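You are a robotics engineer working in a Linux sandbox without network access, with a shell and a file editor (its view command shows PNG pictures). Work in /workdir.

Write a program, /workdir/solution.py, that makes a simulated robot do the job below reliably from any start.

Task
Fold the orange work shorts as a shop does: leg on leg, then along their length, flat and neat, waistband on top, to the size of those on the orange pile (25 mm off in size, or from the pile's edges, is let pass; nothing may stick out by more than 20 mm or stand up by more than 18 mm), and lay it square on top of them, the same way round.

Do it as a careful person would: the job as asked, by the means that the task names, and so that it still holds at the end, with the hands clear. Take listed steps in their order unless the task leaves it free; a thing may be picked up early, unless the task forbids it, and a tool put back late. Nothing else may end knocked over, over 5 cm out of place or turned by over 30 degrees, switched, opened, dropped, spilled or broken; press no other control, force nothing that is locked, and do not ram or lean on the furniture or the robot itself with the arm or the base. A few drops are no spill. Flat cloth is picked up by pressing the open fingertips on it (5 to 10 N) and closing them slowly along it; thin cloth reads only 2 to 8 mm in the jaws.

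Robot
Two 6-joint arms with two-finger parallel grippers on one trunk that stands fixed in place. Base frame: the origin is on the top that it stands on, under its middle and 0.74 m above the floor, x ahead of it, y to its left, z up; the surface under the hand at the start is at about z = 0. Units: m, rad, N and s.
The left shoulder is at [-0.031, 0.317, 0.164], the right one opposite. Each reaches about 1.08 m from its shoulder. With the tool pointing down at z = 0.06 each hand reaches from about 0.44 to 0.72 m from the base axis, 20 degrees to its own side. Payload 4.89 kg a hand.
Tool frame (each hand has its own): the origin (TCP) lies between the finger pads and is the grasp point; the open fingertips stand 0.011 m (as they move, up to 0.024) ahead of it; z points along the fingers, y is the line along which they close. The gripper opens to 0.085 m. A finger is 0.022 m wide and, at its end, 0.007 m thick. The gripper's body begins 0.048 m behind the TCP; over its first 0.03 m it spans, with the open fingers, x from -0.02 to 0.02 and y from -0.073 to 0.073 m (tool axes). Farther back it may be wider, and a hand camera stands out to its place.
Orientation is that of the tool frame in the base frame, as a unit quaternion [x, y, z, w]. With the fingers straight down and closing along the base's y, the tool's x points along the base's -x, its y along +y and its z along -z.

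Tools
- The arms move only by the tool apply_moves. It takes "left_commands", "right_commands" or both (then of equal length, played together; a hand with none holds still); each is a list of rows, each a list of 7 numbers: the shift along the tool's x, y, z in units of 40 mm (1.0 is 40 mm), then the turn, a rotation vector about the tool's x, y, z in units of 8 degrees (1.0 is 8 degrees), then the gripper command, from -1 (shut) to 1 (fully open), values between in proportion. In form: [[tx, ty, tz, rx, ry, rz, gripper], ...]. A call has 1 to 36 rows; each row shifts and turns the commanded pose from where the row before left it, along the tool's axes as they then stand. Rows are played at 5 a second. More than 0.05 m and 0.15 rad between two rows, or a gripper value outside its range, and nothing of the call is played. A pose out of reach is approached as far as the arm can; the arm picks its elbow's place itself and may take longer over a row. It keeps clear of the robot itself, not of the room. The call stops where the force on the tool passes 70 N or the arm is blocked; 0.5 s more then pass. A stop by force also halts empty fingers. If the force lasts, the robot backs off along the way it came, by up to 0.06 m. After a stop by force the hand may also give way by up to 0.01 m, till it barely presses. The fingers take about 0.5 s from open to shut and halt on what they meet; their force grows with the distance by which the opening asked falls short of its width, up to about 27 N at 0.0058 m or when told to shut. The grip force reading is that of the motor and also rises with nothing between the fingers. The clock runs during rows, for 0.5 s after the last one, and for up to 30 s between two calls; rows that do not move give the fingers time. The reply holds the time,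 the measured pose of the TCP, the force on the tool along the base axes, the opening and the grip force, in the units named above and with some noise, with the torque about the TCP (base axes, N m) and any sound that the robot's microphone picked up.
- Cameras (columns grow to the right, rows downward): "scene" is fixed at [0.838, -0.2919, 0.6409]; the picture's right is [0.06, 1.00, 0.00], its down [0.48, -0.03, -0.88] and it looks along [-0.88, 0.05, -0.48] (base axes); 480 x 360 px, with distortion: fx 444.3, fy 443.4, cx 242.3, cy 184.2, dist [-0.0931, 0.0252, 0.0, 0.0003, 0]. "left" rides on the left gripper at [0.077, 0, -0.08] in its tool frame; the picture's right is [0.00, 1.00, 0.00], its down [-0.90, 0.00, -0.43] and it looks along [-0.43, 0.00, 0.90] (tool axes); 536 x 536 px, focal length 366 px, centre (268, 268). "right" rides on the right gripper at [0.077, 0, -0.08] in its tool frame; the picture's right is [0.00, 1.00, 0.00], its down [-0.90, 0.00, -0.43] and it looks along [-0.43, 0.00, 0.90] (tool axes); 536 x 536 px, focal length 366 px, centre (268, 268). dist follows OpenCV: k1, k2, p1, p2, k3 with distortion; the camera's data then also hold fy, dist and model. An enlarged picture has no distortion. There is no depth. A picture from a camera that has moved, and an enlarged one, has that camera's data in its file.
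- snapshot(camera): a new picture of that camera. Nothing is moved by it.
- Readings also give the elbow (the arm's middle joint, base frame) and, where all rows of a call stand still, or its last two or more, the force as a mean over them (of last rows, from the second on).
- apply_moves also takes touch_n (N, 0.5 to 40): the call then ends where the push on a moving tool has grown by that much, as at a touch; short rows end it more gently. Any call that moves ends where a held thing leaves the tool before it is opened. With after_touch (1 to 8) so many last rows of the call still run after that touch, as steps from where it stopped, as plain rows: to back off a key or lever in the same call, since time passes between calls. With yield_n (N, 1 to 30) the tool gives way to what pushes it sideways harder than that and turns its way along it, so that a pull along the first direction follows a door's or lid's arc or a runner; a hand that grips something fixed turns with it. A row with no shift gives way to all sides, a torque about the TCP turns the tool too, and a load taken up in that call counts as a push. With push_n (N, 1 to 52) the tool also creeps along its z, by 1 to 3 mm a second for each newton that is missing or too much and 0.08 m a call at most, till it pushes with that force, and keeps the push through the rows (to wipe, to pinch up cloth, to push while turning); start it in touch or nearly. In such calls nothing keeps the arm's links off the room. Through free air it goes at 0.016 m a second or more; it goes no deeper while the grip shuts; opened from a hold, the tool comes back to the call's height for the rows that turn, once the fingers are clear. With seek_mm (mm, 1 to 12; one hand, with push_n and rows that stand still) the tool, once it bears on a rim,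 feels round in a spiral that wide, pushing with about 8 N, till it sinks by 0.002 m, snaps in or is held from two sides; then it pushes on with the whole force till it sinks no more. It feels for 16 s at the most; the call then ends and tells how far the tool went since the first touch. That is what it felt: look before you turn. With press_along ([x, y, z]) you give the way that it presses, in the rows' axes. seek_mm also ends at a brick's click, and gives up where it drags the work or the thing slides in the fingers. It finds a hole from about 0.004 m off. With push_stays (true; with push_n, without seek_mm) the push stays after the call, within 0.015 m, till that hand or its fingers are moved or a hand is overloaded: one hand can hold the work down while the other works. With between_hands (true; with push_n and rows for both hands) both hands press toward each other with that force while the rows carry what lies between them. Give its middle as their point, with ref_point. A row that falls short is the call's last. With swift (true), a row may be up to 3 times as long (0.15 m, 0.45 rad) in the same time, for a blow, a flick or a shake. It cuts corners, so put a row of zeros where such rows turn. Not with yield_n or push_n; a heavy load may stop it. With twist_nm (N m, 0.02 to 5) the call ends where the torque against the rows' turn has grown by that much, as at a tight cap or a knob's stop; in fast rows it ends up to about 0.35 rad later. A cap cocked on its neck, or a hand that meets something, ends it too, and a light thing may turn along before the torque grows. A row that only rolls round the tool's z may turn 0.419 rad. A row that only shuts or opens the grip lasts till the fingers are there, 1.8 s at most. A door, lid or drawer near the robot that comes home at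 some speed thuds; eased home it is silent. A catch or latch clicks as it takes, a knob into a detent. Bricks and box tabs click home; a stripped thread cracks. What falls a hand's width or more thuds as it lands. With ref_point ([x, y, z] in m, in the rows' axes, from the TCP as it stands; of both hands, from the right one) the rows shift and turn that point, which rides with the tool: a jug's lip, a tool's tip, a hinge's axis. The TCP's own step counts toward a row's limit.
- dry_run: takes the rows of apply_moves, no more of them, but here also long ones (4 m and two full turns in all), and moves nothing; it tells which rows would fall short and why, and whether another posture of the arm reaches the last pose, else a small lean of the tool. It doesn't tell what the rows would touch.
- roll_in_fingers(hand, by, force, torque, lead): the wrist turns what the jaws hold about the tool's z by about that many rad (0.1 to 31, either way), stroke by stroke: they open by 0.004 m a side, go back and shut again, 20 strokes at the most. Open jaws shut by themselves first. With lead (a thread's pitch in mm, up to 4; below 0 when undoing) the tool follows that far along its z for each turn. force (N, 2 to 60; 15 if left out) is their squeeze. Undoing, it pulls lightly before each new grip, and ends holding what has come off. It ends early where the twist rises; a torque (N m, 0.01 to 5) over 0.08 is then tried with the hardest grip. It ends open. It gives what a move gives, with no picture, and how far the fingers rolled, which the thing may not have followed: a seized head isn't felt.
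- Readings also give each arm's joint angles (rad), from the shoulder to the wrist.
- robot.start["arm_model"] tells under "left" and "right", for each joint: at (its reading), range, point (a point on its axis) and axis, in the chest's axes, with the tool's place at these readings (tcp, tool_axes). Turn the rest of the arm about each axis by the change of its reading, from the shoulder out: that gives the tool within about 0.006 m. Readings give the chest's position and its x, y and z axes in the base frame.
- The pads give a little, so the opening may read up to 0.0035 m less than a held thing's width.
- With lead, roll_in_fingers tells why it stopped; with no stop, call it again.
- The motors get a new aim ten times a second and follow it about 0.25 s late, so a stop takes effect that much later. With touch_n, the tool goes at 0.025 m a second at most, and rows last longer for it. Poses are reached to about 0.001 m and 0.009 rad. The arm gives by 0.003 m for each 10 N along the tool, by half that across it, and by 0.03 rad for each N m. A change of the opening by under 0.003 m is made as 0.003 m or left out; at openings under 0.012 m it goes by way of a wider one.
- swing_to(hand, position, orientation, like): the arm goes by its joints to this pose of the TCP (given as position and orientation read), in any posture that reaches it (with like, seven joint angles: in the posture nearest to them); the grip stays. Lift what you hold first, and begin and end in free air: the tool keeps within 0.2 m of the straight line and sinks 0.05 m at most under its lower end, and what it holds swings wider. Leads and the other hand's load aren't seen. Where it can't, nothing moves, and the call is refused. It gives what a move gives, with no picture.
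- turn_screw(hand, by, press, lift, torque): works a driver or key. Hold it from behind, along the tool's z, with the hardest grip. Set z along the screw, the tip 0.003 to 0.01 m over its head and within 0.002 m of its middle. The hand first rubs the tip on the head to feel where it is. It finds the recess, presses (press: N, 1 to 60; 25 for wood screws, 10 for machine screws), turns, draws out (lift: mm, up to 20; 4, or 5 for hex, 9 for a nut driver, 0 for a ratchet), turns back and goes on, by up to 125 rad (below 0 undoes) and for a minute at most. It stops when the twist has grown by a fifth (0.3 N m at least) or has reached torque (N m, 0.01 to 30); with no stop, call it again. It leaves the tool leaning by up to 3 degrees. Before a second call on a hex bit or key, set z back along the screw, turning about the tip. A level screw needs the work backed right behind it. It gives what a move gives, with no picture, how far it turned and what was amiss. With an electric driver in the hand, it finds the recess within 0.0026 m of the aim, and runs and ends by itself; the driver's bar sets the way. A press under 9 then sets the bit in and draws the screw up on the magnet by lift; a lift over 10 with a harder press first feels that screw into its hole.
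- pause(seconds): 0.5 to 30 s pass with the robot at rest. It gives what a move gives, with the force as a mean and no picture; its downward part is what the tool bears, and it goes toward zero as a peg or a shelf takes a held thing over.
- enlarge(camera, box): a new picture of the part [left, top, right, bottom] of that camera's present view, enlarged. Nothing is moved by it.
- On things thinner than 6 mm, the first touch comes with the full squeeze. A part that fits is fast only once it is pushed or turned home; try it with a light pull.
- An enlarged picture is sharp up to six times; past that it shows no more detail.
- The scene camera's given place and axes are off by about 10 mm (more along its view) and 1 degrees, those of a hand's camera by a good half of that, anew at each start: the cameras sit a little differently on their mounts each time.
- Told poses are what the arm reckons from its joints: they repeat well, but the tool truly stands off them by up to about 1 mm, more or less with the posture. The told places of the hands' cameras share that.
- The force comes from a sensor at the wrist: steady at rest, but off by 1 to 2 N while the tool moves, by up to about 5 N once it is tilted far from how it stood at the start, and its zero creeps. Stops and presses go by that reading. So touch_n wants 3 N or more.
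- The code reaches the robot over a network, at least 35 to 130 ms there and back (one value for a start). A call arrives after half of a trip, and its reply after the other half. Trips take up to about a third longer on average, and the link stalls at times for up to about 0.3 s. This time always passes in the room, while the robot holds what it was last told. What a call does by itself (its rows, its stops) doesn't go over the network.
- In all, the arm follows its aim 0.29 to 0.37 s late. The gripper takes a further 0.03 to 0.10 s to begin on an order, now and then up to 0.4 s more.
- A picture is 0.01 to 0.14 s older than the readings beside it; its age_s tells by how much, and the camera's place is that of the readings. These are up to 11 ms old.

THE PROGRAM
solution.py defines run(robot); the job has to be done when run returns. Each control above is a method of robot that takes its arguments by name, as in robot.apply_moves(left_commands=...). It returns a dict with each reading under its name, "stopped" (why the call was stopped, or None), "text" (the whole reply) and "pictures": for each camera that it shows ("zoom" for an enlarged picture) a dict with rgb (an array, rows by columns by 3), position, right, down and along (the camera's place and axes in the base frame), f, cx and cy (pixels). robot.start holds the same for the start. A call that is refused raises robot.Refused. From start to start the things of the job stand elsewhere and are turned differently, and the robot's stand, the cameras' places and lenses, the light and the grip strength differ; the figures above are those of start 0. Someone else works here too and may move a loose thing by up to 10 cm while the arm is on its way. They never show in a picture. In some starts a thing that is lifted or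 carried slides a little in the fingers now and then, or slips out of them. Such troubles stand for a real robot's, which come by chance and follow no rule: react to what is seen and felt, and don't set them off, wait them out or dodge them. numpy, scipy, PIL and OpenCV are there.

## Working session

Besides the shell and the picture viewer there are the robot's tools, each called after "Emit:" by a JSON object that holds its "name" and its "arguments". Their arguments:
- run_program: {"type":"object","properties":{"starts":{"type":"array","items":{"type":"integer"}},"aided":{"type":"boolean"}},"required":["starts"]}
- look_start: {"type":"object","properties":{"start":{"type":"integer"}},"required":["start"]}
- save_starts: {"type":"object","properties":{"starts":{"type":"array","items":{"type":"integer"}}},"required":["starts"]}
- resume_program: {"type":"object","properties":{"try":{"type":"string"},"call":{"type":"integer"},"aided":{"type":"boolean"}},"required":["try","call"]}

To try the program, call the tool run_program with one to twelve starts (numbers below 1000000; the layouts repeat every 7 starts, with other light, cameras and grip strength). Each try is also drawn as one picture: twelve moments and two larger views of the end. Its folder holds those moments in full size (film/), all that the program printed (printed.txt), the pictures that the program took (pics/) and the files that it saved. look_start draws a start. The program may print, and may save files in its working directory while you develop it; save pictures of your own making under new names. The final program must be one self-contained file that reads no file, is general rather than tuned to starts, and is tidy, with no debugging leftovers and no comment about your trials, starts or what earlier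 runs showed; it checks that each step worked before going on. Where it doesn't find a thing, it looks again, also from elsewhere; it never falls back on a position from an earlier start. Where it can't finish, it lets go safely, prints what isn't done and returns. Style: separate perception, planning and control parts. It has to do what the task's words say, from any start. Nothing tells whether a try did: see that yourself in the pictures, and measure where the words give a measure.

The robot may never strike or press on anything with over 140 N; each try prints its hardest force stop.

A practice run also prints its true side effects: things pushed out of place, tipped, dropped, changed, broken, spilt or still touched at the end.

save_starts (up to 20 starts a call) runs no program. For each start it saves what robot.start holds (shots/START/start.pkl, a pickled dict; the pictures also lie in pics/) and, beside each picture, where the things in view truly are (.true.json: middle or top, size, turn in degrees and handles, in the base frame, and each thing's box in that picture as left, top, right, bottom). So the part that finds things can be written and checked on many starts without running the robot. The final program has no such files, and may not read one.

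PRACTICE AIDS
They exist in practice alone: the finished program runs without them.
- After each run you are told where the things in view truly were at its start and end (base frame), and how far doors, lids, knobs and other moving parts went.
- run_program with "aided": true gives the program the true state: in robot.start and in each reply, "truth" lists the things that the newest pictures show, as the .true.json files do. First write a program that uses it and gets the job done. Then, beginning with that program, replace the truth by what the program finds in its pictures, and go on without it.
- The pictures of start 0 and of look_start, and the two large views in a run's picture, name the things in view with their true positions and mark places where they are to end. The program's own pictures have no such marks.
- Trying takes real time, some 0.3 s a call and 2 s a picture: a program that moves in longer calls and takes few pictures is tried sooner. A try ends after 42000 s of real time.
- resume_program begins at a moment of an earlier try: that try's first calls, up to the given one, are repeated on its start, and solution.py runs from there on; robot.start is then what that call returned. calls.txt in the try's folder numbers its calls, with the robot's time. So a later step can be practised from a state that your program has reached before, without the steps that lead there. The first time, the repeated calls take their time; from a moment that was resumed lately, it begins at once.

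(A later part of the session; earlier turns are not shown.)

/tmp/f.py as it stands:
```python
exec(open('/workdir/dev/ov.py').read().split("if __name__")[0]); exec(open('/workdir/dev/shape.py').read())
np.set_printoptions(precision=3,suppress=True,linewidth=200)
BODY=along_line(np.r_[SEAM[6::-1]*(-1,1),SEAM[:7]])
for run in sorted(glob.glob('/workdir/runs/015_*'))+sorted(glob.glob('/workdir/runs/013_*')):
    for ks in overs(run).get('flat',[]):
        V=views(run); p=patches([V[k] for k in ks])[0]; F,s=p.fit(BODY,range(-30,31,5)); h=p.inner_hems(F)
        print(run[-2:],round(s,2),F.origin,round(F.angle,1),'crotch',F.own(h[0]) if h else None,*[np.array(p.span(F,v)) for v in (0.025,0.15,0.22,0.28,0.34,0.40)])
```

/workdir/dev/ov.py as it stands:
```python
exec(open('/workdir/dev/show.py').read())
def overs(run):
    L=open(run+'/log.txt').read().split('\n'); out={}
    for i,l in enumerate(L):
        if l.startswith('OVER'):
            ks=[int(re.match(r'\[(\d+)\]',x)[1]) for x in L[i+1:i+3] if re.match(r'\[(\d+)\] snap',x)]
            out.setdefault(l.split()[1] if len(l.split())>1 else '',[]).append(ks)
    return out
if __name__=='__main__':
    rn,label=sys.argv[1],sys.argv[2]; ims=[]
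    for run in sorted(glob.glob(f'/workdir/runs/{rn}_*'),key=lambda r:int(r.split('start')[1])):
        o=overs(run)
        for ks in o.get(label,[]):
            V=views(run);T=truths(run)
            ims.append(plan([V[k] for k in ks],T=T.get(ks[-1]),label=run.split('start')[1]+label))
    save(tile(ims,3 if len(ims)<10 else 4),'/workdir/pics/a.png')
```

```bash
cd /workdir && for f in c_plan d_move e_job b_see; do diff dev/old/m18/$f.py dev/m/$f.py; done; cat dev/tail.py dev/v19.py dev/build.sh
```

```text
6c6
< FOLDING_PLACE = Frame((0.235, 0.28), -90)
---
> FOLDING_PLACE = Frame((0.235, 0.278), -90)
9c9,10
< CROSS_FOLD = 0.264
---
> CROSS_FOLD = 0.26
> WAIST_CREEP = np.array([0.008, 0.014])
11,12d11
< HANG_YAW = 0
< DRAG = 0.05
14,17c13,16
< # For a hanging length: x, y (toward the hand's own side), z and lean of the hand as it hangs, touches down and ends.
< TRAILS = {0.3: [(0.35, 0.03, 0.46, 0), (0.36, 0.06, 0.35, 0), (0.41, 0.37, 0.14, 0)],
<           0.52: [(0.33, 0.03, 0.68, 25), (0.35, 0.075, 0.56, 15), (0.41, 0.56, 0.2, 0)],
<           HEM_TO_HEM: [(0.32, 0, 0.73, 35), (0.33, 0.14, 0.665, 25), (0.4, 0.72, 0.236, 0)]}
---
> # For a hanging length: x, y, z and lean of the right hand as the shorts hang, as they touch down and at the end.
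> TRAILS = {0.3: [(0.35, -0.03, 0.46, 0), (0.36, -0.06, 0.35, 0), (0.41, -0.37, 0.14, 0)],
>           0.52: [(0.33, -0.03, 0.68, 25), (0.35, -0.075, 0.56, 15), (0.41, -0.56, 0.2, 0)],
>           HEM_TO_HEM: [(0.32, 0, 0.73, 35), (0.33, -0.14, 0.665, 25), (0.4, -0.72, 0.236, 0)]}
60c59
<     yaw = inward_yaw(hand) + wrap(bearing(inward) - inward_yaw(hand))
---
>     yaw = inward_yaw(hand) + wrap(bearing(inward) - inward_yaw(hand), 180)
92,93c91,92
< def trail_paths(holder, xy, length):
<     """One hand hangs up shorts of about this length and trails them to its side, their far end between the arms.
---
> def trail_paths(xy, length):
>     """The right hand hangs up shorts of about this length and trails them to its side, their far end between the arms.
95c94
<     The other hand makes room and then comes back to look at that end.
---
>     The left hand makes room and then comes back to look at that end.
97d95
<     side, watcher = SIDE[holder], OTHER[holder]
99,101c97,99
<     lift = pose(0.4 * np.array(xy) + (0.2, 0.06 * side), 0.28 + 0.3 * max(0, xy[1] * side - 0.2), lean=(0, 0))
<     trail = [pose((x, y * side), z, inward_yaw(holder), (0, -lean * side)) for x, y, z, lean in course]
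<     return {holder: [lift, *trail], watcher: [aside(watcher), pose(), pose(), pose((0.36, 0), 0.35)]}
---
>     lift = pose(0.4 * np.array(xy) + (0.2, -0.06), 0.28 + 0.3 * max(0, -xy[1] - 0.2), lean=(0, 0))
>     return {'right': [lift, *(pose((x, y), z, 90, (0, lean)) for x, y, z, lean in course)],
>             'left': [aside('left'), pose(), pose(), pose((0.36, 0), 0.35)]}
113,124c111,114
< def trail_end(holder, held):
<     """Where the hand that trails the shorts lowers them, clear of the bench's edge, and how it then leaves them."""
<     side = SIDE[holder]
<     return (pose((0.43, min(0.45, held[1] * side) * side), 0.14),
<             [pose(z=0.17, gap=OPEN), pose(z=0.2), pose(z=0.27), pose((0.43, 0.46 * side), 0.34)])
< 
< 
< def hem_lift(holder):
<     """From a trail whose far end the other hand has taken, to both hands level above the far side of the bench."""
<     side = SIDE[holder]
<     return {holder: [pose((0.4, 0.55 * side), 0.43), pose((0.49, 0.27 * side), 0.52, inward_yaw(holder))],
<             OTHER[holder]: [pose((0.4, 0.02 * side), 0.28), pose((0.49, -0.27 * side), 0.52, 90 * side, (0, 0))]}
---
> def hem_lift():
>     """From a trail whose far end the left hand has taken, to both hands level above the far side of the bench."""
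>     return {'right': [pose((0.4, -0.55), 0.43), pose((0.49, -0.27), 0.52, 90)],
>             'left': [pose((0.4, -0.02), 0.28), pose((0.49, 0.27), 0.52, -90, (0, 0))]}
140c130
<         grips[hand] = waist_grip(frame.at((ends[int(side > 0)], 0.027)), -side * frame.u, yaw)
---
>         grips[hand] = edge_grip(frame.at((ends[int(side > 0)], 0.027)), -side * frame.u, yaw, 0.022, z=0)
144,147d133
< def waist_grip(end, inward, yaw):
<     return edge_grip(end, inward, yaw, 0.022, z=0)
< 
< 
151,152c137
<     return {hand: [pose(grip.xy - (0, 0.015 * SIDE[hand]), 0.1),
<                    pose((0.45, SIDE[hand] * half), 0.53, -SIDE[hand] * HANG_YAW, (0, 0))]
---
>     return {hand: [pose(grip.xy - (0, 0.015 * SIDE[hand]), 0.1), pose((0.45, SIDE[hand] * half), 0.53, 0, (0, 0))]
178c163,167
<     """Grips at both ends of the line on which the legs are to fold under."""
---
>     """Grips at both ends of the line on which the legs are to fold under.
> 
>     The line slants a little, which swings the hems out to the width of the shorts on the pile.
>     """
>     slope = np.clip((FOLDED_SIZE[0] - patch.bounds(frame)[1][0]) / 0.4, 0, 0.06)
180c169
<     return {hand: Grip(frame.at((u, CROSS_FOLD)), bearing(frame.u), 0.06, 0.001)
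---
>     return {hand: Grip(frame.at((u, CROSS_FOLD + slope * (u - hip / 2))), bearing(frame.u), 0.06, 0.001)
191,192c180,181
< def hang_and_lay(grips, inner, size, target, level, drag):
<     """Two moves for shorts held on the cross fold, `inner` at the centre fold: up and round, then down onto `target`.
---
> def hang_and_lay(grips, source, target, level, drag):
>     """Two moves for shorts held on the cross fold: up and round, then down, from the frame `source` to `target`.
196,197c185,186
<     outer = OTHER[inner]
<     line = grips[outer].xy - grips[inner].xy
---
>     inner, outer = sorted(grips, key=lambda hand: source.own(grips[hand].xy)[0])
>     start, line = (grips[inner].xy + grips[outer].xy) / 2, grips[outer].xy - grips[inner].xy
199,200c188
<     first = bearing(line)
<     last = first + wrap(bearing(target.u) - first)
---
>     first, turn = bearing(line), wrap(target.angle - source.angle)
202c190,191
<     def bar(xy, z, angle, tilt=0):
---
>     def bar(xy, z, share=1.0, tilt=0):
>         angle = first + share * turn
207,214c196,203
<     u, v = (FOLDED_SIZE - size) / 2 + (0.028 + half, size[1] - 0.027)
<     start, hang = (grips[inner].xy + grips[outer].xy) / 2, target.at((u, v - size[1] - drag + 0.03))
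<     half_way = np.minimum((start + hang) / 2, (0.4, np.inf))
<     up = chain({hand: pose(z=0.15) for hand in HANDS}, bar(start, 0.32, first),
<                bar(half_way, 0.34, (first + last) / 2), bar(hang, level + size[1] + 0.03, last))
<     down = chain(bar(target.at((u, v - size[1] - drag)), level + size[1] - 0.02, last),
<                  bar(target.at((u, v - size[1] / 2)), level + size[1] / 2 + 0.015, last),
<                  bar(target.at((u, v)), level + 0.02, last, -13))
---
>     u, v = source.own(start) - WAIST_CREEP
>     length = FOLDED_SIZE[1] + 0.008
>     hang = target.at((u, v - length - drag + 0.03))
>     up = chain({hand: pose(z=0.15) for hand in HANDS}, bar(start, 0.32, 0),
>                bar(np.minimum((start + hang) / 2, (0.4, np.inf)), 0.34, 0.5), bar(hang, level + length + 0.03))
>     down = chain(bar(target.at((u, v - length - drag)), level + length - 0.02),
>                  bar(target.at((u, v - length / 2)), level + length / 2 + 0.015),
>                  bar(target.at((u, v)), level + 0.02, tilt=-13))
217a207,216
> def square_on(pile, packet, frame):
>     """Where the frame of the folded shorts is to come, for them to lie in the middle of the pile."""
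>     return Frame(pile.at(PILE_MIDDLE - np.mean(packet.bounds(frame), axis=0)), pile.angle)
> 
> 
> def pat(hand, xy, z, yaw, lean=(0, 0), gap=0.02):
>     return [pose(xy, z + 0.045, yaw, roomy(hand, xy, lean), gap), pose(z=z + 0.012), pose(z=z), pose(),
>             pose(z=z + 0.045)]
> 
> 
225,227c224
<         yaw = inward_yaw(hand) / 2 + wrap(along + 90 - inward_yaw(hand) / 2, 180)
<         path += [pose(line[i], z + 0.045, yaw, roomy(hand, line[i]), 0.02), pose(z=z + 0.012), pose(z=z), pose(),
<                  pose(z=z + 0.045)]
---
>         path += pat(hand, line[i], z, inward_yaw(hand) / 2 + wrap(along + 90 - inward_yaw(hand) / 2, 180))
230a228,254
> def band_end(u):
>     return [(u, -0.002), (u, 0.044)]
> 
> 
> def flat_pats(patch, frame):
>     """Presses out the pleats that the fingers left in both ends of the waistband."""
>     ends = dict(zip(('right', 'left'), patch.span(frame, v=0.025)))
>     return {hand: pats(hand, frame.at(band_end(u - 0.009 * SIDE[hand])), 0) for hand, u in ends.items()}
> 
> 
> def leg_fold_pats(patch, frame):
>     """Presses the centre fold, leaning away from the robot's post at the waistband, and then the side seam."""
>     beside_post = [row for v in (0.018, 0.04) for row in pat('right', frame.at((0.007, v)), -0.001, 0, (-28, 0), 0.001)]
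>     seam = [(patch.span(frame, v=v)[1] - 0.012, v) for v in (0.01, 0.04, 0.09, 0.15)]
>     return ({'right': beside_post + pats('right', frame.at([(0.009, 0.08), (0.009, CROSS_FOLD - 0.03)]), 0)},
>             {'left': pats('left', frame.at([(seam[0][0], -0.002), *seam[1:]]), 0.001)})
> 
> 
> def stack_pats(packet, frame, target):
>     """Presses the folded shorts, once they lie at `target`: side seam, cross fold and centre fold."""
>     end = packet.span(frame, v=0.025)[1] - 0.01
>     hip = packet.span(frame, v=CROSS_FOLD - 0.03)[1] - 0.02
>     fold = [(u, packet.span(frame, u=min(max(u, 0.03), hip - 0.02))[1] - 0.016) for u in (hip, 0.004)]
>     lines = band_end(end), [(end + 0.01, 0.05), (0.23, 0.16), fold[0]], fold, [(0.008, fold[1][1]), (0.008, 0)]
>     return {'right': [row for line in lines for row in pats('right', target.at(line), PILE_HEIGHT + 0.004)]}
> 
> 
281c305
<                  pose((0.37, 0.32), 0.5, lean=(0, 0)), pose(z=0.1)]
---
>                  pose((0.37, 0.27), 0.5, lean=(0, 0)), pose(z=0.1)]
158,160c158,164
<     def pat(self, paths):
<         self.go({hand: [path[0] + pose((0, 0), 0.06, 0, (0, 0), 0), path[0]] for hand, path in paths.items()}, 0.5,
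<                 then=paths)
---
>     def press(self, paths):
>         """Plays these pats; a hand that has none waits aside."""
>         for hand in set(HANDS) - set(paths):
>             self.go({hand: [pose(z=max(self.aim[hand][2], 0.2)), aside(hand)]}, 0.6)
>         if self.move({hand: [path[0] + pose((0, 0), 0.06, 0, (0, 0), 0), path[0]] for hand, path in paths.items()}, 0.5,
>                      then={hand: [*path, pose(z=path[-1][2] + 0.1)] for hand, path in paths.items()}):
>             self.go({hand: pose(z=0.2) for hand in paths}, 0.3)
46a47
>             slack = 0.003 * max(0, self.untanglings - 1)
49c50
<             if fault < 0.018 + 0.007 * max(0, lays - 1):
---
>             if fault < 0.018 + slack:
51,52c52,53
<             waist = free_waist(shorts)
<             if waist and lays < 4:
---
>             waist = free_waist(shorts, slack)
>             if waist and lays < 2:
62,66c63,71
<         holder, grip = heap_grip(shorts, aim)
<         self.hands.go({OTHER[holder]: aside(OTHER[holder])}, 0.6)
<         self.hands.pinch({holder: grip}, {holder: [pose(grip.xy, 0.28, grip.yaw, roomy(holder, grip.xy))]})
<         grip, length = self.trail(holder, 0.52)
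<         for hop in range(3):
---
>         hand, grip = heap_grip(shorts, aim)
>         self.hands.go({OTHER[hand]: aside(OTHER[hand])}, 0.6)
>         self.hands.pinch({hand: grip}, {hand: [pose(grip.xy, 0.28, grip.yaw, roomy(hand, grip.xy))]})
>         if hand == 'left':
>             self.hands.carry({hand: [pose(z=0.3), pose((0.36, 0), lean=(0, 0))]}, 0.4)
>             self.hands.put_down()
>             return self.eyes.overview()
>         end, length = self.trail(0.52)
>         for hop in range(5):
69,75c74,80
<             lower, leave = trail_end(holder, self.hands.aim[holder])
<             self.hands.go({holder: lower}, 0.45, then={holder: leave})
<             holder = OTHER[holder]
<             self.hands.pinch({holder: grip})
<             grip, length = self.trail(holder, HEM_TO_HEM)
<         self.hands.pinch({OTHER[holder]: grip})
<         self.hands.carry(hem_lift(holder), 0.45)
---
>             lower = pose((0.43, max(-0.45, self.hands.aim['right'][1])), 0.14)
>             self.hands.go({'right': lower, 'left': aside('left')}, 0.45,
>                           then={'right': [pose(z=0.17, gap=OPEN), pose(z=0.2), pose(z=0.27)]})
>             self.hands.pinch({'right': tip_grip('right', *end)})
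>             end, length = self.trail(HEM_TO_HEM)
>         self.hands.pinch({'left': tip_grip('left', *end)})
>         self.hands.carry(hem_lift(), 0.45)
81,83c86,87
<     def trail(self, holder, guess):
<         """Returns the other hand's grip on the far end of the trailed shorts, and their length up to it."""
<         watcher, side = OTHER[holder], SIDE[holder]
---
>     def trail(self, length):
>         """Trails the shorts so that their far end is in reach of both hands; returns it and their length up to it."""
85,87c89,90
<             self.hands.carry(trail_paths(holder, self.hands.aim[holder][:2], guess), 0.45, then={holder: [pose()]})
<             pieces = (patches(self.eyes.look(watcher), 0.004)
<                       or patches(self.eyes.look_from({watcher: pose((0.36, 0.12 * side), 0.42)}), 0.004))
---
>             self.hands.carry(trail_paths(self.hands.aim['right'][:2], length), 0.45, then={'right': [pose()]})
>             pieces = patches(self.eyes.look('left'), 0.004)
89,97c92,97
<                 raise Mishap('the end of the trailed shorts is out of sight')
<             tip, inward = far_tip(pieces[0], np.array([0, -side]))
<             length = hanging_length(self.hands.aim[holder], tip)
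<             if tip[1] * side > 0.25:
<                 guess = length
<             elif length > guess + 0.06 and guess < HEM_TO_HEM:
<                 guess = HEM_TO_HEM
<             else:
<                 return tip_grip(watcher, tip, inward), length
---
>                 length -= 0.25
>                 continue
>             tip, inward = far_tip(pieces[0], np.array([0, 1]))
>             length = hanging_length(self.hands.aim['right'], tip)
>             if tip[1] > -0.25:
>                 return (tip, inward), length
111a112
>         self.hands.press(flat_pats(shorts, flat))
113c114,115
<         self.hands.pinch(grips, {'right': [pose((0.2, -0.2), 0.3, 150)], 'left': [pose((0.46, 0), 0.33, -20)]})
---
>         self.hands.pinch(grips, {'right': [pose((0.22, -0.22), 0.2, 150, (0, 0))],
>                                  'left': [pose((0.42, 0.08), 0.3, -20, (0, 0))]})
116,118c118,124
<         views = self.eyes.overview(0.35, 0.13, via={'right': [pose((0.22, 0.08), 0.3)],
<                                                     'left': [pose((0.44, 0.33), 0.3)]})
<         shorts = self.find_shorts(views, 0.008)
---
>         via = {'right': [pose((0.22, 0.08), 0.3)], 'left': [pose((0.44, 0.33), 0.3)]}
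>         for paths in leg_fold_pats(*self.check_legs(flat, via)):
>             self.hands.press(paths)
>         return self.check_legs(flat, {hand: [pose(z=0.35)] for hand in HANDS})
> 
>     def check_legs(self, flat, via):
>         shorts = self.find_shorts(self.eyes.overview(0.35, 0.13, via=via), 0.008)
127c133
<         self.lay(grips, 'right', FOLDED_SIZE, FOLDING_PLACE, 0.0)
---
>         self.lay(grips, frame, FOLDING_PLACE, level=0, drag=0.05)
136,138c142,144
<     def lay(self, grips, inner, size, target, level):
<         up, down = hang_and_lay(grips, inner, size, target, level, DRAG * (level == 0))
<         self.hands.carry(up, 0.3, then={inner: [pose()]})
---
>     def lay(self, grips, source, target, level, drag):
>         up, down = hang_and_lay(grips, source, target, level, drag)
>         self.hands.carry(up, 0.3, then={'left': [pose()]})
145c151
<         """Fetches the pile and lays the folded shorts on it."""
---
>         """Fetches the pile, lays the folded shorts on it and presses them flat."""
149,150c155
<         grips = packet_grips(packet, frame)
<         least, most = packet.bounds(frame)
---
>         grips, target = packet_grips(packet, frame), square_on(self.pile, packet, frame)
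152,154c157,160
<         self.lay(grips, 'left', most - (0, least[1]), self.pile, PILE_HEIGHT)
<         views = self.eyes.overview(0.38, middle(self.pile)[1], via={hand: [pose(z=0.25)] for hand in HANDS})
<         if overhang(self.find_shorts(views, PILE_HEIGHT + 0.004), self.pile) > 0.024:
---
>         self.lay(grips, frame, target, level=PILE_HEIGHT, drag=0)
>         self.hands.press(stack_pats(packet, frame, target))
>         views = self.eyes.overview(*middle(self.pile), via={hand: [pose(z=0.35)] for hand in HANDS})
>         if overhang(self.find_shorts(views, PILE_HEIGHT + 0.012), self.pile) > 0.02:
211,212c211,212
< def free_waist(patch):
<     """The frame of the shorts if the waistband lies open and across the bench, else None."""
---
> def free_waist(patch, slack):
>     """The frame of the shorts if the waistband lies open, at its full width and between the arms, else None."""
213a214,216
>     in_reach = 0.085 < frame.origin[0] < 0.54 and abs(frame.origin[1]) < 0.1
>     if not in_reach or np.ptp(patch.span(frame, v=0.009)) < 2 * half_width(0) - 0.008 - slack:
>         return None
249c252,253
<     return np.all(np.abs(most - least - FOLDED_SIZE) < 0.024) and least.min() > -0.018
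---
>     excess = most - least - FOLDED_SIZE
>     return excess.min() > -0.014 and excess.max() < 0.028 and least.min() > -0.018


# ======== development tail ========
import os, re, time, pickle, builtins, sys, traceback
_LOG = open('log.txt', 'a') if os.path.basename(os.getcwd()) != 'workdir' else None
np.set_printoptions(precision=3, suppress=True, linewidth=220)
def log(*a): builtins.print(*a, file=_LOG, flush=True)
def print(*a): builtins.print(*a); _LOG and log('SAY', *a)
def start_no():
    m = re.search(r'start(\d+)', os.getcwd()); return int(m.group(1)) if m else int(os.environ.get('ST', 0))
class Spy:
    def __init__(s, robot):
        s._r = robot; s.start = robot.start; s.Refused = robot.Refused; s.n = 0; s.truth = None; s.pile = None; s.t = robot.start['time']; s.keep(robot.start)
    def keep(s, r):
        for t in r.get('truth') or []:
            if t['name'] == 'orange work shorts': s.truth = t
            if t['name'] == 'folded orange shorts' and t['centre'][2] > 0.02: s.pile = t
    def corners(s): return np.array(s.truth['own_corners'] + [s.truth['neck']]) if s.truth else np.zeros((5, 3))
    def __getattr__(s, name):
        f = getattr(s._r, name)
        def call(**kw):
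            t = time.time(); r = f(**kw); s.n += 1; s.keep(r)
            if name == 'apply_moves':
                n = len(kw.get('left_commands') or kw.get('right_commands'))
                notes = [l for l in r.get('text', '').split('\n') if 'short' in l and 'orange' not in l or 'hardest' in l or 'sound' in l]
                log(f"[{s.n}] t={r['time']:.1f} ({n} rows {r['time']-s.t:.1f}s, real {time.time()-t:.0f})", *(f"| {h[0]} {np.array(r[h+'_position'])} F{r[h+'_force']} g{r[h+'_finger_gap']*1000:.1f}" for h in HANDS), (r['stopped'] or '')[:70], ' '.join(notes)[:200])
            elif name == 'snapshot':
                T = s.truth
                log(f"[{s.n}] snap {kw['camera']}", *(('H', T['own_corners'][:2], 'W', T['own_corners'][2:], 'C', T['neck'], 'top', T['top_z']) if T else ()))
            s.t = r.get('time', s.t)
            return r
        return call
R = [None]
def hook(owner, name, after=None, before=None):
    old = getattr(owner, name) if owner else globals()[name]
    def new(*a, **k):
        if before: before(*a, **k)
        out = old(*a, **k)
        if after: after(out, *a, **k)
        return out
    setattr(owner, name, new) if owner else globals().__setitem__(name, new)
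def fr(F): return f'{F.origin} {F.angle:.1f}' if F else 'None'
def own(F):
    C = R[0].corners(); T = R[0].truth or {}
    return f"H,W,C {F.own(C[:, :2]).ravel()} z {C[:, 2]} top {T.get('top_z')} open {T.get('lies_open')} box {F.own(np.array(T.get('corners', [[0, 0, 0]]))[:, :2]).ravel()}"
def zooms(view, size=170):
    m = cv2.morphologyEx((orange(view.rgb) & (view.clear() > 0)).astype(np.uint8), cv2.MORPH_OPEN, np.ones((5, 5), np.uint8)); m[400:] = 0
    n, l, st, _ = cv2.connectedComponentsWithStats(m)
    if n < 2: return
    k = 1 + np.argmax(st[1:, 4]); x, y, w, h = st[k, :4]; m = l == k
    for v in np.linspace(max(0, min(y - 5, 536 - size)), min(536 - size, max(0, y + h + 5 - size)), int(np.ceil((h + 10) / size))):
        for u in np.linspace(max(0, min(x - 5, 536 - size)), min(536 - size, max(0, x + w + 5 - size)), int(np.ceil((w + 10) / size))):
            if m[int(v):int(v) + size, int(u):int(u) + size].sum() > 300: R[0].enlarge(camera=view.hand, box=[int(u), int(v), int(u) + size, int(v) + size])
LABELS = dict(untangle='HH', spread='flat', check_legs='half', fold_across='packet', stack='placed', do='after', clear_pile='clear')
LABEL = [None]
def _before_overview(*a, **k): LABEL[0] = LABELS.get(sys._getframe(2).f_code.co_name, 'other')
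def _before_look(*a):
    if LABEL[0]: log('OVER', LABEL[0])
def _after_look(views, *a):
    label, LABEL[0] = LABEL[0], None
    if label in ZOOM:
        for v in views: zooms(v)
ZOOM = ('half', 'packet', 'placed')
hook(Eyes, 'overview', before=_before_overview); hook(Eyes, 'look', _after_look, _before_look)
hook(Eyes, 'survey', lambda out, s: _LOG and pickle.dump(s.errors, open('errors.pkl', 'wb')))
def _tip(out, held, tip):
    d = np.linalg.norm(R[0].corners()[:4, :2] - tip, axis=1); i, j = np.argsort(d)[:2]
    log('TIP', tip, 'from', held[:3], f'L {out:.2f}', 'HHWW'[i] + str(i), round(d[i], 3), 'HHWW'[j] + str(j), round(d[j], 3))
hook(None, 'hanging_length', _tip)
hook(None, 'heap_grip', lambda out, p, aim: log('GRASP', out[0], out[1].xy, round(p.area, 3)))
hook(Hands, 'stretch', lambda out, *a: log('SPAN', round(2 * out, 3)))
hook(None, 'free_waist', lambda F, p, slack: log('WAIST', fr(F), F and p.crotch(F), F and np.ptp(p.span(F, v=0.009))))
def _flat(out, p):
    F = out[0]
    if p.crotch(F): log('FLAT', fr(F), round(out[1], 3), 'lack', np.ravel([half_width(v) - p.span(F, v=v) * (-1, 1) for v in (0.025, 0.15, 0.22, 0.28, 0.34, 0.45)]), 'crotch', round(p.crotch(F), 3), 'top', (R[0].truth or {}).get('top_z'), 'Wz', R[0].corners()[2:4, 2])
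hook(None, 'lying_flat', _flat)
hook(None, 'legs_aligned', lambda out, p, F: log('STRIP', out, fr(F), 'excess', np.array([p.span(F, v=v)[1] - half_width(v) for v in (0.02, 0.15, 0.22, 0.28, 0.34, 0.45)]), *p.bounds(F), own(F)))
hook(None, 'folded_to_size', lambda out, p, F: log('PACKET', out, fr(F), *p.bounds(F), own(F)))
hook(None, 'overhang', lambda out, p, F: log('PLACED', round(out, 3), *p.bounds(F), own(F)))
hook(None, 'best_pile', lambda out, v: log('PILE', out[0] and middle(out[0]), out[0] and round(out[0].angle - 180, 1), round(out[1], 2), R[0].pile and (R[0].pile['centre'], R[0].pile['yaw'] + 90)))
def state(label, hand='right'):
    R[0].snapshot(camera=hand); C = R[0].corners(); T = R[0].truth or {}
    log('STATE', label, 'WC', np.linalg.norm(C[2:4, :2] - C[4, :2], axis=1), 'z', C[:, 2], 'top', T.get('top_z'))
def scene_zoom(xy, label, z=0.04):
    p = R[0].start['pictures']['scene']; v = View(p, 'left', 0); c = v.pixels(np.r_[xy, z]); box = np.r_[c - (90, 67), c + (90, 67)].round().astype(int)
    box += np.tile(np.clip(-box[:2], 0, None) - np.clip(box[2:] - (480, 360), 0, None), 2)
    log('SCENE', label); R[0].enlarge(camera='scene', box=box.tolist())
_run = run
def run(robot):
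    R[0] = Spy(robot); variant(start_no() % 12)
    try: _run(R[0])
    except Exception: log('CRASH', traceback.format_exc()); raise
    log('OVER end'); R[0].snapshot(camera='right'); log('END', R[0].truth, R[0].pile)
def variant(k):
    global PATIENCE, ZOOM, pat, leg_fold_pats, stack_pats
    PATIENCE = 150; ZOOM = ('packet', 'placed'); J = {}
    if k % 3 == 2:
        _pat = pat
        def pat(*a, **kw): p = _pat(*a, **kw); return p[:4] + [pose()] * 3 + p[4:]
    def before_press(H, paths): state('before', list(paths)[0])
    hook(Hands, 'press', lambda out, H, paths: state('after ' + '+'.join(paths), list(paths)[0]), before_press)
    if k % 3 == 1:
        _lf = leg_fold_pats
        def leg_fold_pats(p, F):
            u = p.span(F, v=0.025)[1]; path = pats('left', F.at(band_end(u - 0.03)), 0.003); xy = path[0][:2]
            sweep = path[:4] + [pose(xy + F.u * d) for d in (0.008, 0.016, 0.024, 0.024)] + path[4:]
            a, b = _lf(p, F); return a, {'left': sweep}, b
    def before_stack(job, packet, F):
        if k >= 6:
            hip = packet.span(F, v=CROSS_FOLD - 0.03)[1] - 0.02
            fold = [(u, packet.span(F, u=min(max(u, 0.03), hip - 0.02))[1] - 0.016) for u in (hip, 0.004)]
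            job.hands.press({'right': pats('right', F.at(fold), 0.004)})
            views = job.eyes.overview(0.38, 0.17, via={h: [pose(z=0.35)] for h in HANDS})
            packet = job.find_shorts(views, 0.012); F = along_centre_fold(packet, FOLDING_PLACE); folded_to_size(packet, F)
        return packet, F
    hook(None, 'stack_pats', lambda out, *a: J.update(args=a))
    _stack = Job.stack
    def stack(job, *a):
        try: _stack(job, *before_stack(job, *a))
        except Mishap as e:
            if 'square' not in str(e): raise
            log('SAY not square')
        job.stacked = True; scene_zoom(job.pile.at((0.15, 0.1)), 'placed')
        path = stack_pats(*J['args'])['right']; n = len(pat('right', (0.3, 0), 0, 0)); path = [r - pose((0, 0), 0.003, 0, (0, 0), 0) for r in path]
        for a, b in ((0, 1), (1, 5), (5, 10), (10, 99)): job.hands.press({'right': path[a * n:b * n]})
        views = job.eyes.overview(*middle(job.pile), via={h: [pose(z=0.35)] for h in HANDS}); overhang(job.find_shorts(views, PILE_HEIGHT + 0.012), job.pile)
        scene_zoom(job.pile.at((0.15, 0.1)), 'again')
    Job.stack = stack
    global folded_to_size
    _a = folded_to_size
    folded_to_size = lambda p, F: _a(p, F) or np.all(np.abs(np.diff(p.bounds(F), axis=0) - FOLDED_SIZE) < 0.04)
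#!/bin/sh
cd /workdir; cat dev/m/[a-e]_*.py > dev/main.py
if [ -n "$1" ]; then cat dev/main.py dev/tail.py dev/$1.py > solution.py; else cp dev/main.py solution.py; fi
```

```bash
cd /workdir && cat dev/t11.py; cat dev/v18.py; cat dev/ev.sh; ls runs | tail -30; cat runs/019_start108/*.txt | head -5; ls runs/019_start108
```

```text
import sys,pickle,os
exec(open('/workdir/solution.py').read()); Rot=Rotation
exec(open('/workdir/dev/kin.py').read())
_src=open('/workdir/dev/fake.py').read(); exec(_src[_src.index('class Fake'):].replace("print('   q',*(s.q[h].round(2) for h in cmd),'  !!!! '+str(bad) if bad else '')","bad={k:v for k,v in worst.items() if 'dq' not in k and v[0]<(float(os.environ.get('PG',0.035)) if k=='pair' else 0.015)}; bad and print('  !!!! '+str(bad),[f.name for f in traceback.extract_stack()[-9:-4] if f.name not in ('call','new','go','move','play','send')])").replace("s.state[h+'_finger_gap']=round(0.0425*(r[6]+1),4)","s.state[h+'_finger_gap']=max(0.006,round(0.0425*(r[6]+1),4))"))
r=Fake(0); r.state['text']=''; r.state['stopped']=None
for h in HANDS: r.start['pictures'].setdefault(h,r.start['pictures']['scene'])
mount_errors=lambda v:{h:np.zeros(6) for h in HANDS}; pickle.dump=lambda *a:0; zooms=lambda *a:0
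E=lambda k,d:eval(os.environ.get(k,d))
HALF=np.r_[[(0,0)],SEAM,[(0.045,0.48),(0,0.29)]]
heap=np.array([(0,-0.25),(0.2,-0.2),(0.21,-0.07),(0,-0.1)])*(1,E('MIR','1'))
M=[[heap]]; PF=[folded_about(np.array(E('P','[0.207,-0.688]')),180+E('Y','6'))]; S=dict(lays=0,trails=0,fail=E('FAIL','0'))
def patches(views,z,grid=BETWEEN_ARMS):
    m=np.zeros(grid.x.shape,np.uint8)
    for p in (M[0] if grid is not RIGHT_WING else [PF[0].at(FOLDED_SHAPE)]): cv2.fillPoly(m,[grid.cells(p).round().astype(np.int32)],1)
    return [Patch(m>0,grid)]
hook(None,'push_paths',lambda out,p,g:PF.__setitem__(0,folded_about(middle(g)+np.random.randn(2)*0.006,g.angle+np.random.randn()*4)))
def _trail(out,xy,guess):
    holder='right'; s=SIDE[holder]; e=out[holder][-1]; LS=E('LS','[0.5]'); L=LS[S['trails']] if S['trails']<len(LS) else 0.705; y=s*max(0.03,abs(e[1])+0.5*e[2]-L); S['trails']+=1; x=E('TX','0.3')
    M[0]=[np.array([(x,y),(x+0.08,y+s*0.15),(0.4,s*0.48),(x-0.08,y+s*0.15)])]
hook(None,'trail_paths',_trail)
_st=Hands.stretch; Hands.stretch=lambda s,most,force:_st(s,most-0.015 if most<0.5 else most,force)
def ov(*a,**k):
    label=LABELS.get(sys._getframe(2).f_code.co_name)
    if label=='HH' and M[0][0][:,1].min()>0.15: M[0]=[heap+(0.25,0.15)]; return
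    if label=='HH': F=Frame((0.47,E('HY','0')),180+E('HA','0')); M[0]=[F.at(HALF),F.at(HALF*(-1,1))]
    if label=='flat':
        S['F']=F=Frame((0.1,E('FY','0')),E('FA','0')); h=HALF*((0.85,1) if E('RELAY','0') and S['lays']==0 else (1,1)); S['lays']+=1; M[0]=[F.at(h),F.at(HALF*(-1,1))]
    if label=='half': M[0]=[S['F'].at(HALF*(1.03,1))]
    if label=='packet': M[0]=[FOLDING_PLACE.at([(0,0),(0.18,0),(0.2,0.07),(0.305,0.07),(0.275,0.272),(0,0.272)])]
    if label=='placed': M[0]=[PF[0].at(FOLDED_SHAPE*(1.3 if S['fail'] else 1,1))]; S['fail']=0
    if label=='placed': z=lambda p:np.c_[PF[0].at(p),np.zeros(len(p))].tolist(); R[0].truth=dict(own_corners=z([(0.29,0.1),(0.3,0.06),(0.18,0),(0.17,0)]),neck=z([(0,0)])[0],corners=z([(0,0),(0,0.26),(0.27,0.26),(0.3,0.06)]),top_z=0)
    if label=='after': M[0]=[heap*(1,E('MIR','1'))+(0.25,0.45)]
    LABEL[0]=label; log('OVER',label)
Eyes.overview=Eyes.overview.__closure__[[c for c in Eyes.overview.__code__.co_freevars].index('old')].cell_contents; hook(Eyes,'overview',before=ov)
_v=variant
def variant(k):
    global PATIENCE
    _v(k); PATIENCE=900
run(r)
def state(job, label, F):
    log('OVER', label); job.eyes.look('left', 'right'); C = R[0].corners(); log('STATE', label, 'WC', np.linalg.norm(C[2:4, :2] - C[4, :2], axis=1), own(F))
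def scene_zoom(xy, label, z=0.04):
    p = R[0].start['pictures']['scene']; v = View(p, 'left', 0); c = v.pixels(np.r_[xy, z]); box = np.r_[c - (90, 67), c + (90, 67)].round().astype(int)
    box += np.tile(np.clip(-box[:2], 0, None) - np.clip(box[2:] - (480, 360), 0, None), 2)
    log('SCENE', label); R[0].enlarge(camera='scene', box=box.tolist())
def variant(k):
    global PATIENCE, HANG_YAW, DRAG, waist_grip, lying_flat, ZOOM
    PATIENCE = 135; ZOOM = ('half', 'packet', 'placed')
    if k % 2:
        waist_grip = lambda end, inward, yaw: Grip(end + 0.03 * inward, yaw + wrap(bearing(inward) + 90 - yaw, 180), 0.04, 0.0)
        HANG_YAW = 90 * (k % 4 == 3)
    DRAG = 0.05 * (k >= 4)
    early = k in (2, 3, 4, 5, 8, 9)
    _flat = lying_flat
    def lying_flat(p): F, e = _flat(p); return F, e - 0.012
    def before_legs(job, shorts, flat):
        ends = shorts.span(flat, v=0.025); state(job, 'flat0', flat)
        for h in HANDS:
            v = job.eyes.look(h)[0]; c = v.pixels(np.r_[flat.at((ends[int(h == 'right')], 0.03)), 0.01]); c = np.clip(c, 46, 490).round().astype(int)
            R[0].enlarge(camera=h, box=[*(c - 45).tolist(), *(c + 45).tolist()])
        if early:
            job.hands.pat({h: pats(h, flat.at([(u, -0.002), (u, 0.044)]), 0.0) for h, u in (('left', ends[1] - 0.009), ('right', ends[0] + 0.009))})
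            job.eyes.overview(0.32, via=chain(abreast(0.2, 0, 0.25, 0.17))); state(job, 'flat1', flat)
    hook(Job, 'fold_legs', before=before_legs)
    def before_across(job, shorts, F):
        if early:
            job.hands.go({'left': pose((0.3, 0.4), 0.35, -90)}, 0.5)
            p = pats('right', F.at([(0.007, 0.004), (0.007, 0.05)]), -0.001); p[0][3:6] = (0, -28, 0); p[0][0] -= 0.008; p[0][6] = 0.001; job.hands.pat({'right': p})
            job.hands.go({'right': [pose(z=0.2), pose((0.33, -0.15), 0.35, 90)]}, 0.5)
            job.hands.pat({'left': pats('left', F.at([(0.17, 0.0), (0.172, 0.04), (0.2, 0.09), (0.228, 0.15)]), 0.001)})
            job.eyes.overview(0.35, 0.13, via={'left': [pose(z=0.25)], 'right': [pose()]}); state(job, 'half1', F)
    hook(Job, 'fold_across', before=before_across)
    def finish(job):
        P = job.pile; z = PILE_HEIGHT + 0.004; H = job.hands; C = P.own(R[0].corners()[:, :2])
        def seen(label):
            job.eyes.overview(0.38, middle(P)[1], via={hand: [pose(z=max(0.25, H.aim[hand][2]))] for hand in HANDS}); state(job, label, P); scene_zoom(P.at((0.15, 0.05)), label)
        scene_zoom(P.at((0.15, 0.05)), 'placed'); u, v = C[3]
        H.go({'left': aside('left')}, 0.6)
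        H.pat({'right': pats('right', P.at([(u + 0.005, v), (u + 0.007, v + 0.045)]), z)}); seen('pat_end')
        H.go({'left': aside('left')}, 0.6)
        H.pat({'right': pats('right', P.at([(u + 0.012, v + 0.045), (0.23, 0.16), (0.255, 0.25)]), z)}); seen('pat_hip')
        box = P.own(np.array(R[0].truth['corners'])[:, :2]); top = np.sort(box[:, 1])[2:].mean()
        H.go({'left': aside('left')}, 0.6)
        H.pat({'right': pats('right', P.at([(0.27, top), (0.113, top)]), z)})
        H.go({'right': [pose(z=0.2), pose((0.4, -0.5), 0.4)]}, 0.6)
        H.pat({'left': pats('left', P.at([(0.11, top), (0.005, top)]), z)}); seen('pat_fold')
        H.go({'right': pose((0.4, -0.5), 0.4)}, 0.6)
        H.pat({'left': pats('left', P.at([(C[4, 0] + 0.004, C[4, 1]), (0.012, top)]), z)}); seen('pat_centre')
        for v in job.eyes.look(*HANDS): zooms(v)
    _stack = Job.stack
    def stack(job, *a):
        try: _stack(job, *a)
        except Mishap as e:
            if 'square' not in str(e): raise
            log('SAY not square')
        job.stacked = True; finish(job)
    Job.stack = stack
    Job.return_pile = lambda job: None
    global folded_to_size, legs_aligned
    _a, _b = folded_to_size, legs_aligned
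    folded_to_size = lambda p, F: _a(p, F) or np.all(np.abs(np.diff(p.bounds(F), axis=0) - FOLDED_SIZE) < 0.05)
    legs_aligned = lambda p, F: _b(p, F) or abs(p.span(F, v=0.28)[1] - 0.275) < 0.05
#!/bin/sh
r=$1; pat=${2:-'GRASP|TIP|SPAN|WAIST|FLAT|STRIP|PACKET|PLACED|SAY|CRASH'}; shift; shift
for d in $(ls -d /workdir/runs/${r}_* | sort -t t -k3 -n); do s=${d##*start}; if [ -n "$1" ]; then case " $* " in *" $s "*) ;; *) continue;; esac; fi; echo "== $s"; grep -E "^($pat)" $d/log.txt | sed -E 's/  */ /g; s/\[ /[/g; s/([0-9]\.[0-9]{3})[0-9]+/\1/g; s/(^|[^0-9])0\./\1./g' | cut -c1-${W:-150}; done
017_start90
017_start91
017_start92
017_start93
017_start94
017_start95
018_start100
018_start101
018_start102
018_start103
018_start104
018_start105
018_start106
018_start107
018_start96
018_start97
018_start98
018_start99
019_start108
019_start109
019_start110
019_start111
019_start112
019_start113
019_start114
019_start115
019_start116
019_start117
019_start118
019_start119
1 1.4 s apply_moves
2 3.5 s apply_moves
3 3.6 s snapshot
4 3.7 s snapshot
5 5.9 s apply_moves
calls.txt
errors.pkl
film
film.png
log.txt
pics
printed.txt
solution.py
```

```bash
cd /workdir && W=260 dev/ev.sh 019 'STATE|STRIP|PACKET|PLACED' 108 115 116; grep ^END runs/019_start108/log.txt | cut -c1-1500; cat dev/sub.py
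```

```text
== 108
STATE before WC [.183 .173] z [.006 .011 .008 .007 .006] top .033
STATE after right+left WC [.185 .175] z [.006 .011 .005 .006 .006] top .025
STRIP True [.093 .025] -2.8 excess [-.002 .009 .013 .022 .023 .032] [-.002 -.006] [.326 .466] H,W,C [.319 .448 .306 .433 .171 .027 .171 -.006 .005 .006] z [.007 .015 .038 .006 .021] top .038 open .49 box [.056 .454 .329 .445 .179 -.003 .004 .005]
STATE before WC [.168 .166] z [.007 .015 .038 .006 .021] top .038
STATE after right WC [.166 .166] z [.007 .015 .038 .006 .014] top .038
STATE before WC [.166 .166] z [.007 .015 .038 .006 .014] top .038
STATE after left WC [.167 .165] z [.007 .015 .024 .007 .014] top .038
STRIP True [.093 .024] -3.2 excess [-.002 .011 .016 .026 .027 .034] [-.002 -.006] [.331 .467] H,W,C [.324 .446 .311 .431 .174 .027 .172 -.007 .008 .008] z [.007 .015 .024 .007 .014] top .038 open .49 box [.061 .454 .334 .442 .181 -.006 .003 .007]
PACKET True [.234 .28 ] -89.0 [-.004 -.003] [.316 .281] H,W,C [.299 .102 .294 .12 .167 .012 .178 -.001 .001 .002] z [.002 .002 .041 .006 .016] top .041 open .31 box [.279 .277 .305 .087 .001 .002 .009 .266]
STATE before WC [.169 .176] z [.037 .034 .07 .036 .046] top .071
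STATE after right WC [.177 .178] z [.037 .034 .058 .037 .043] top .062
PLACED .016 [-.01 -.007] [.319 .284] H,W,C [.297 .086 .291 .12 .172 .005 .174 -.008 -.004 -.007] z [.037 .034 .058 .037 .043] top .062 open .33 box [.308 .079 -.004 -.007 -.002 .266 .27 .276]
STATE before WC [.177 .178] z [.037 .034 .058 .037 .043] top .062
STATE after right WC [.178 .178] z [.037 .034 .056 .037 .043] top .062
STATE before WC [.178 .178] z [.037 .034 .056 .037 .043] top .062
STATE after right WC [.178 .178] z [.037 .034 .056 .036 .043] top .062
STATE before WC [.178 .178] z [.037 .034 .056 .036 .043] top .062
STATE after right WC [.178 .178] z [.037 .034 .056 .036 .043] top .062
STATE before WC [.178 .178] z [.037 .034 .056 .036 .043] top .062
STATE after right WC [.177 .178] z [.037 .034 .057 .037 .041] top .062
PLACED .017 [-.01 -.007] [.317 .285] H,W,C [.297 .086 .291 .12 .172 .004 .174 -.007 -.004 -.008] z [.037 .034 .057 .037 .041] top .062 open .33 box [.308 .079 -.004 -.008 -.003 .267 .27 .276]
== 115
STATE before WC [.167 .17 ] z [.001 .001 .011 .009 .002] top .041
STATE after right+left WC [.167 .171] z [.001 .001 .01 .007 .002] top .041
STRIP True [.1 -. ] -.6 excess [-.006 -.006 -.003 . -.001 -.02 ] [-.001 -.004] [.288 .469] H,W,C [.244 .408 .263 .461 .165 .018 .166 -.005 .005 .005] z [.001 .027 .035 .008 .019] top .045 open .45 box [.032 .442 .271 .456 .176 -.003 .004 .004]
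STATE before WC [.161 .161] z [.001 .027 .035 .008 .019] top .045
STATE after right WC [.165 .166] z [.001 .027 .035 .008 .011] top .045
STATE before WC [.165 .166] z [.001 .027 .035 .008 .011] top .045
STATE after left WC [.177 .168] z [.001 .026 .023 .008 .012] top .034
STATE before WC [.177 .168] z [.001 .026 .023 .008 .012] top .034
STATE after left WC [.176 .168] z [.001 .026 .022 .008 .012] top .033
STRIP True [.092 .013] -4.0 excess [.003 -.002 .004 .011 .009 -.006] [-.002 -.004] [.3 .468] H,W,C [.256 .402 .277 .455 .182 .013 .174 -.006 .006 .004] z [.001 .026 .022 .008 .012] top .033 open .46 box [.043 .445 .284 .449 .184 -.005 .006 .004]
PACKET True [.227 .279] -88.1 [-.007 -.004] [.302 .29 ] H,W,C [.283 .09 .285 .132 .17 .009 .175 -.005 .001 -. ] z [.01 .012 .038 .007 .012] top .044 open .32 box [.274 .278 .287 .081 .001 -. -.006 .254]
STATE before WC [.17 .174] z [.01 .012 .038 .007 .012] top .044
STATE after right WC [.17 .174] z [.01 .012 .038 .007 .012] top .044
PACKET False [.227 .28 ] -88.7 [-.005 -.003] [.304 .297] H,W,C [.283 .089 .286 .131 .17 .009 .174 -.004 . .001] z [.01 .012 .038 .007 .012] top .044 open .33 box [.269 .289 .287 .08 . .001 -.004 .257]
== 116
STATE before WC [.186 .171] z [.016 .001 .011 .007 .005] top .038
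STATE after right+left WC [.186 .171] z [.016 .001 .007 .007 .005] top .038
STRIP True [.092 -.004] 1.3 excess [.001 -.003 -. .013 .01 .009] [-.002 -.004] [.312 .466] H,W,C [.312 .441 .287 .442 .175 .008 .175 -.005 .003 .01 ] z [.011 .026 .023 .006 .012] top .032 open .46 box [.054 .46 .312 .441 .184 -.003 -. .014]
STATE before WC [.172 .173] z [.011 .026 .023 .006 .012] top .032
STATE after right WC [.174 .176] z [.011 .026 .024 .006 .005] top .032
STATE before WC [.174 .176] z [.011 .026 .024 .006 .005] top .032
STATE after left WC [.175 .175] z [.011 .026 .017 .006 .005] top .032
STRIP True [.095 -.011] 2.7 excess [.007 .003 .002 .012 .007 .014] [-.002 -.003] [.308 .465] H,W,C [.308 .445 .284 .446 .182 .005 .182 -.005 .007 .007] z [.011 .026 .017 .006 .005] top .032 open .47 box [.05 .458 .308 .445 .191 -.003 .007 .007]
PACKET True [.228 .279] -89.4 [-.003 -.003] [.309 .277] H,W,C [.303 .096 .285 .12 .171 .003 .185 -.002 .002 .003] z [.001 .002 .026 .007 .01 ] top .038 open .31 box [.266 .275 .312 .094 .002 .003 .002 .261]
STATE before WC [.169 .183] z [.001 .002 .026 .007 .01 ] top .038
STATE after right WC [.17 .183] z [.002 .002 .026 .007 .01 ] top .029
PACKET True [.228 .279] -89.4 [-.003 -.003] [.309 .282] H,W,C [.302 .096 .285 .12 .172 .003 .185 -.002 .002 .003] z [.002 .002 .026 .007 .01 ] top .029 open .31 box [.27 .279 .312 .094 .002 .003 .004 .266]
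STATE before WC [.172 .177] z [.037 .036 .057 .039 .04 ] top .066
STATE after right WC [.172 .178] z [.037 .035 .053 .038 .038] top .064
PLACED .006 [-.006 -.005] [.309 .273] H,W,C [.302 .088 .279 .109 .171 .001 .177 -.006 -.001 -.004] z [.037 .035 .053 .038 .038] top .064 open .31 box [.305 .083 -.001 -.004 -.002 .257 .265 .269]
STATE before WC [.172 .178] z [.037 .035 .053 .038 .038] top .064
STATE after right WC [.172 .178] z [.037 .035 .051 .038 .038] top .064
STATE before WC [.172 .178] z [.037 .035 .051 .038 .038] top .064
STATE after right WC [.172 .178] z [.037 .035 .051 .038 .038] top .064
STATE before WC [.172 .178] z [.037 .035 .051 .038 .038] top .064
STATE after right WC [.172 .178] z [.038 .036 .051 .038 .038] top .063
STATE before WC [.172 .178] z [.038 .036 .051 .038 .038] top .063
STATE after right WC [.171 .179] z [.036 .035 .052 .038 .038] top .063
PLACED .009 [-.008 -.003] [.307 .277] H,W,C [.302 .091 .278 .111 .168 .004 .176 -.004 -.003 -.002] z [.036 .035 .052 .038 .038] top .063 open .31 box [.305 .087 -.003 -.002 -.002 .258 .262 .274]
END {'name': 'orange work shorts', 'centre': [0.093, -0.685, 0.041], 'corners': [[0.261, -0.563, 0.042], [-0.013, -0.544, 0.047], [-0.044, -0.815, 0.047], [0.15, -0.869, 0.042]], 'top_z': 0.062, 'own_corners': [[0.144, -0.857, 0.037], [0.11, -0.849, 0.034], [0.236, -0.739, 0.056], [0.247, -0.741, 0.036]], 'lies_open': 0.33, 'neck': [0.261, -0.563, 0.042]} {'name': 'folded orange shorts', 'centre': [0.111, -0.713, 0.024], 'size': [0.317, 0.278, 0.016], 'yaw': -94.0, 'tilt': 0, 'foot_top_z': [0.016, 0.032]}
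import glob
def sub(a,b):
    hits=[f for f in glob.glob('/workdir/dev/m/*.py') if a in open(f).read()]
    assert len(hits)==1 and open(hits[0]).read().count(a)==1,(hits,a)
    s=open(hits[0]).read(); open(hits[0],'w').write(s.replace(a,b))
```

```bash
cd /workdir && python3 dev/scene.py 019 placed,again 108 116 && echo ok; cat dev/scene.py; cat dev/ovg.py
```

```text
ok
exec(open('/workdir/dev/ov.py').read().split("if __name__")[0])
rn=sys.argv[1]; labels=sys.argv[2].split(','); ims=[]
for run in sorted(glob.glob(f'/workdir/runs/{rn}_*'),key=lambda r:int(r.split('start')[1])):
    s=run.split('start')[1]
    if len(sys.argv)>3 and s not in sys.argv[3:]: continue
    fs=[f for f in sorted(glob.glob(run+'/pics/*zoom.json')) if json.load(open(f)).get('position',[0,0,0])[0]>0.7]
    ls=[l.split()[1] for l in open(run+'/log.txt') if l.startswith('SCENE')]
    for f,l in zip(fs,ls):
        if l in labels:
            im=np.ascontiguousarray(cv2.imread(f[:-4]+'png')[...,::-1]); im=cv2.resize(im,(540,402)); cv2.putText(im,s+l,(3,14),0,0.5,(255,255,0),1); ims.append(im)
save(tile(ims,int(os.environ.get('C',4))),'/workdir/pics/a.png')
exec(open('/workdir/dev/ov.py').read().split("if __name__")[0])
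rn,label=sys.argv[1],sys.argv[2]; g=Grid(*eval(sys.argv[3])); ims=[]
for run in sorted(glob.glob(f'/workdir/runs/{rn}_*'),key=lambda r:int(r.split('start')[1])):
    if len(sys.argv)>4 and run.split('start')[1] not in sys.argv[4:]: continue
    o=overs(run)
    for ks in o.get(label,[]):
        V=views(run);T=truths(run); vs=[V[k] for k in ks]; k=ks[-1]+1
        while k in V and V.cam(k)=='zoom': vs.append(V[k]); k+=1
        ims.append(plan(vs,g,float(os.environ.get('Z',0.005)),T=T.get(ks[-1]),label=run.split('start')[1]+label))
save(tile(ims,int(os.environ.get('C',4))),'/workdir/pics/a.png')
```

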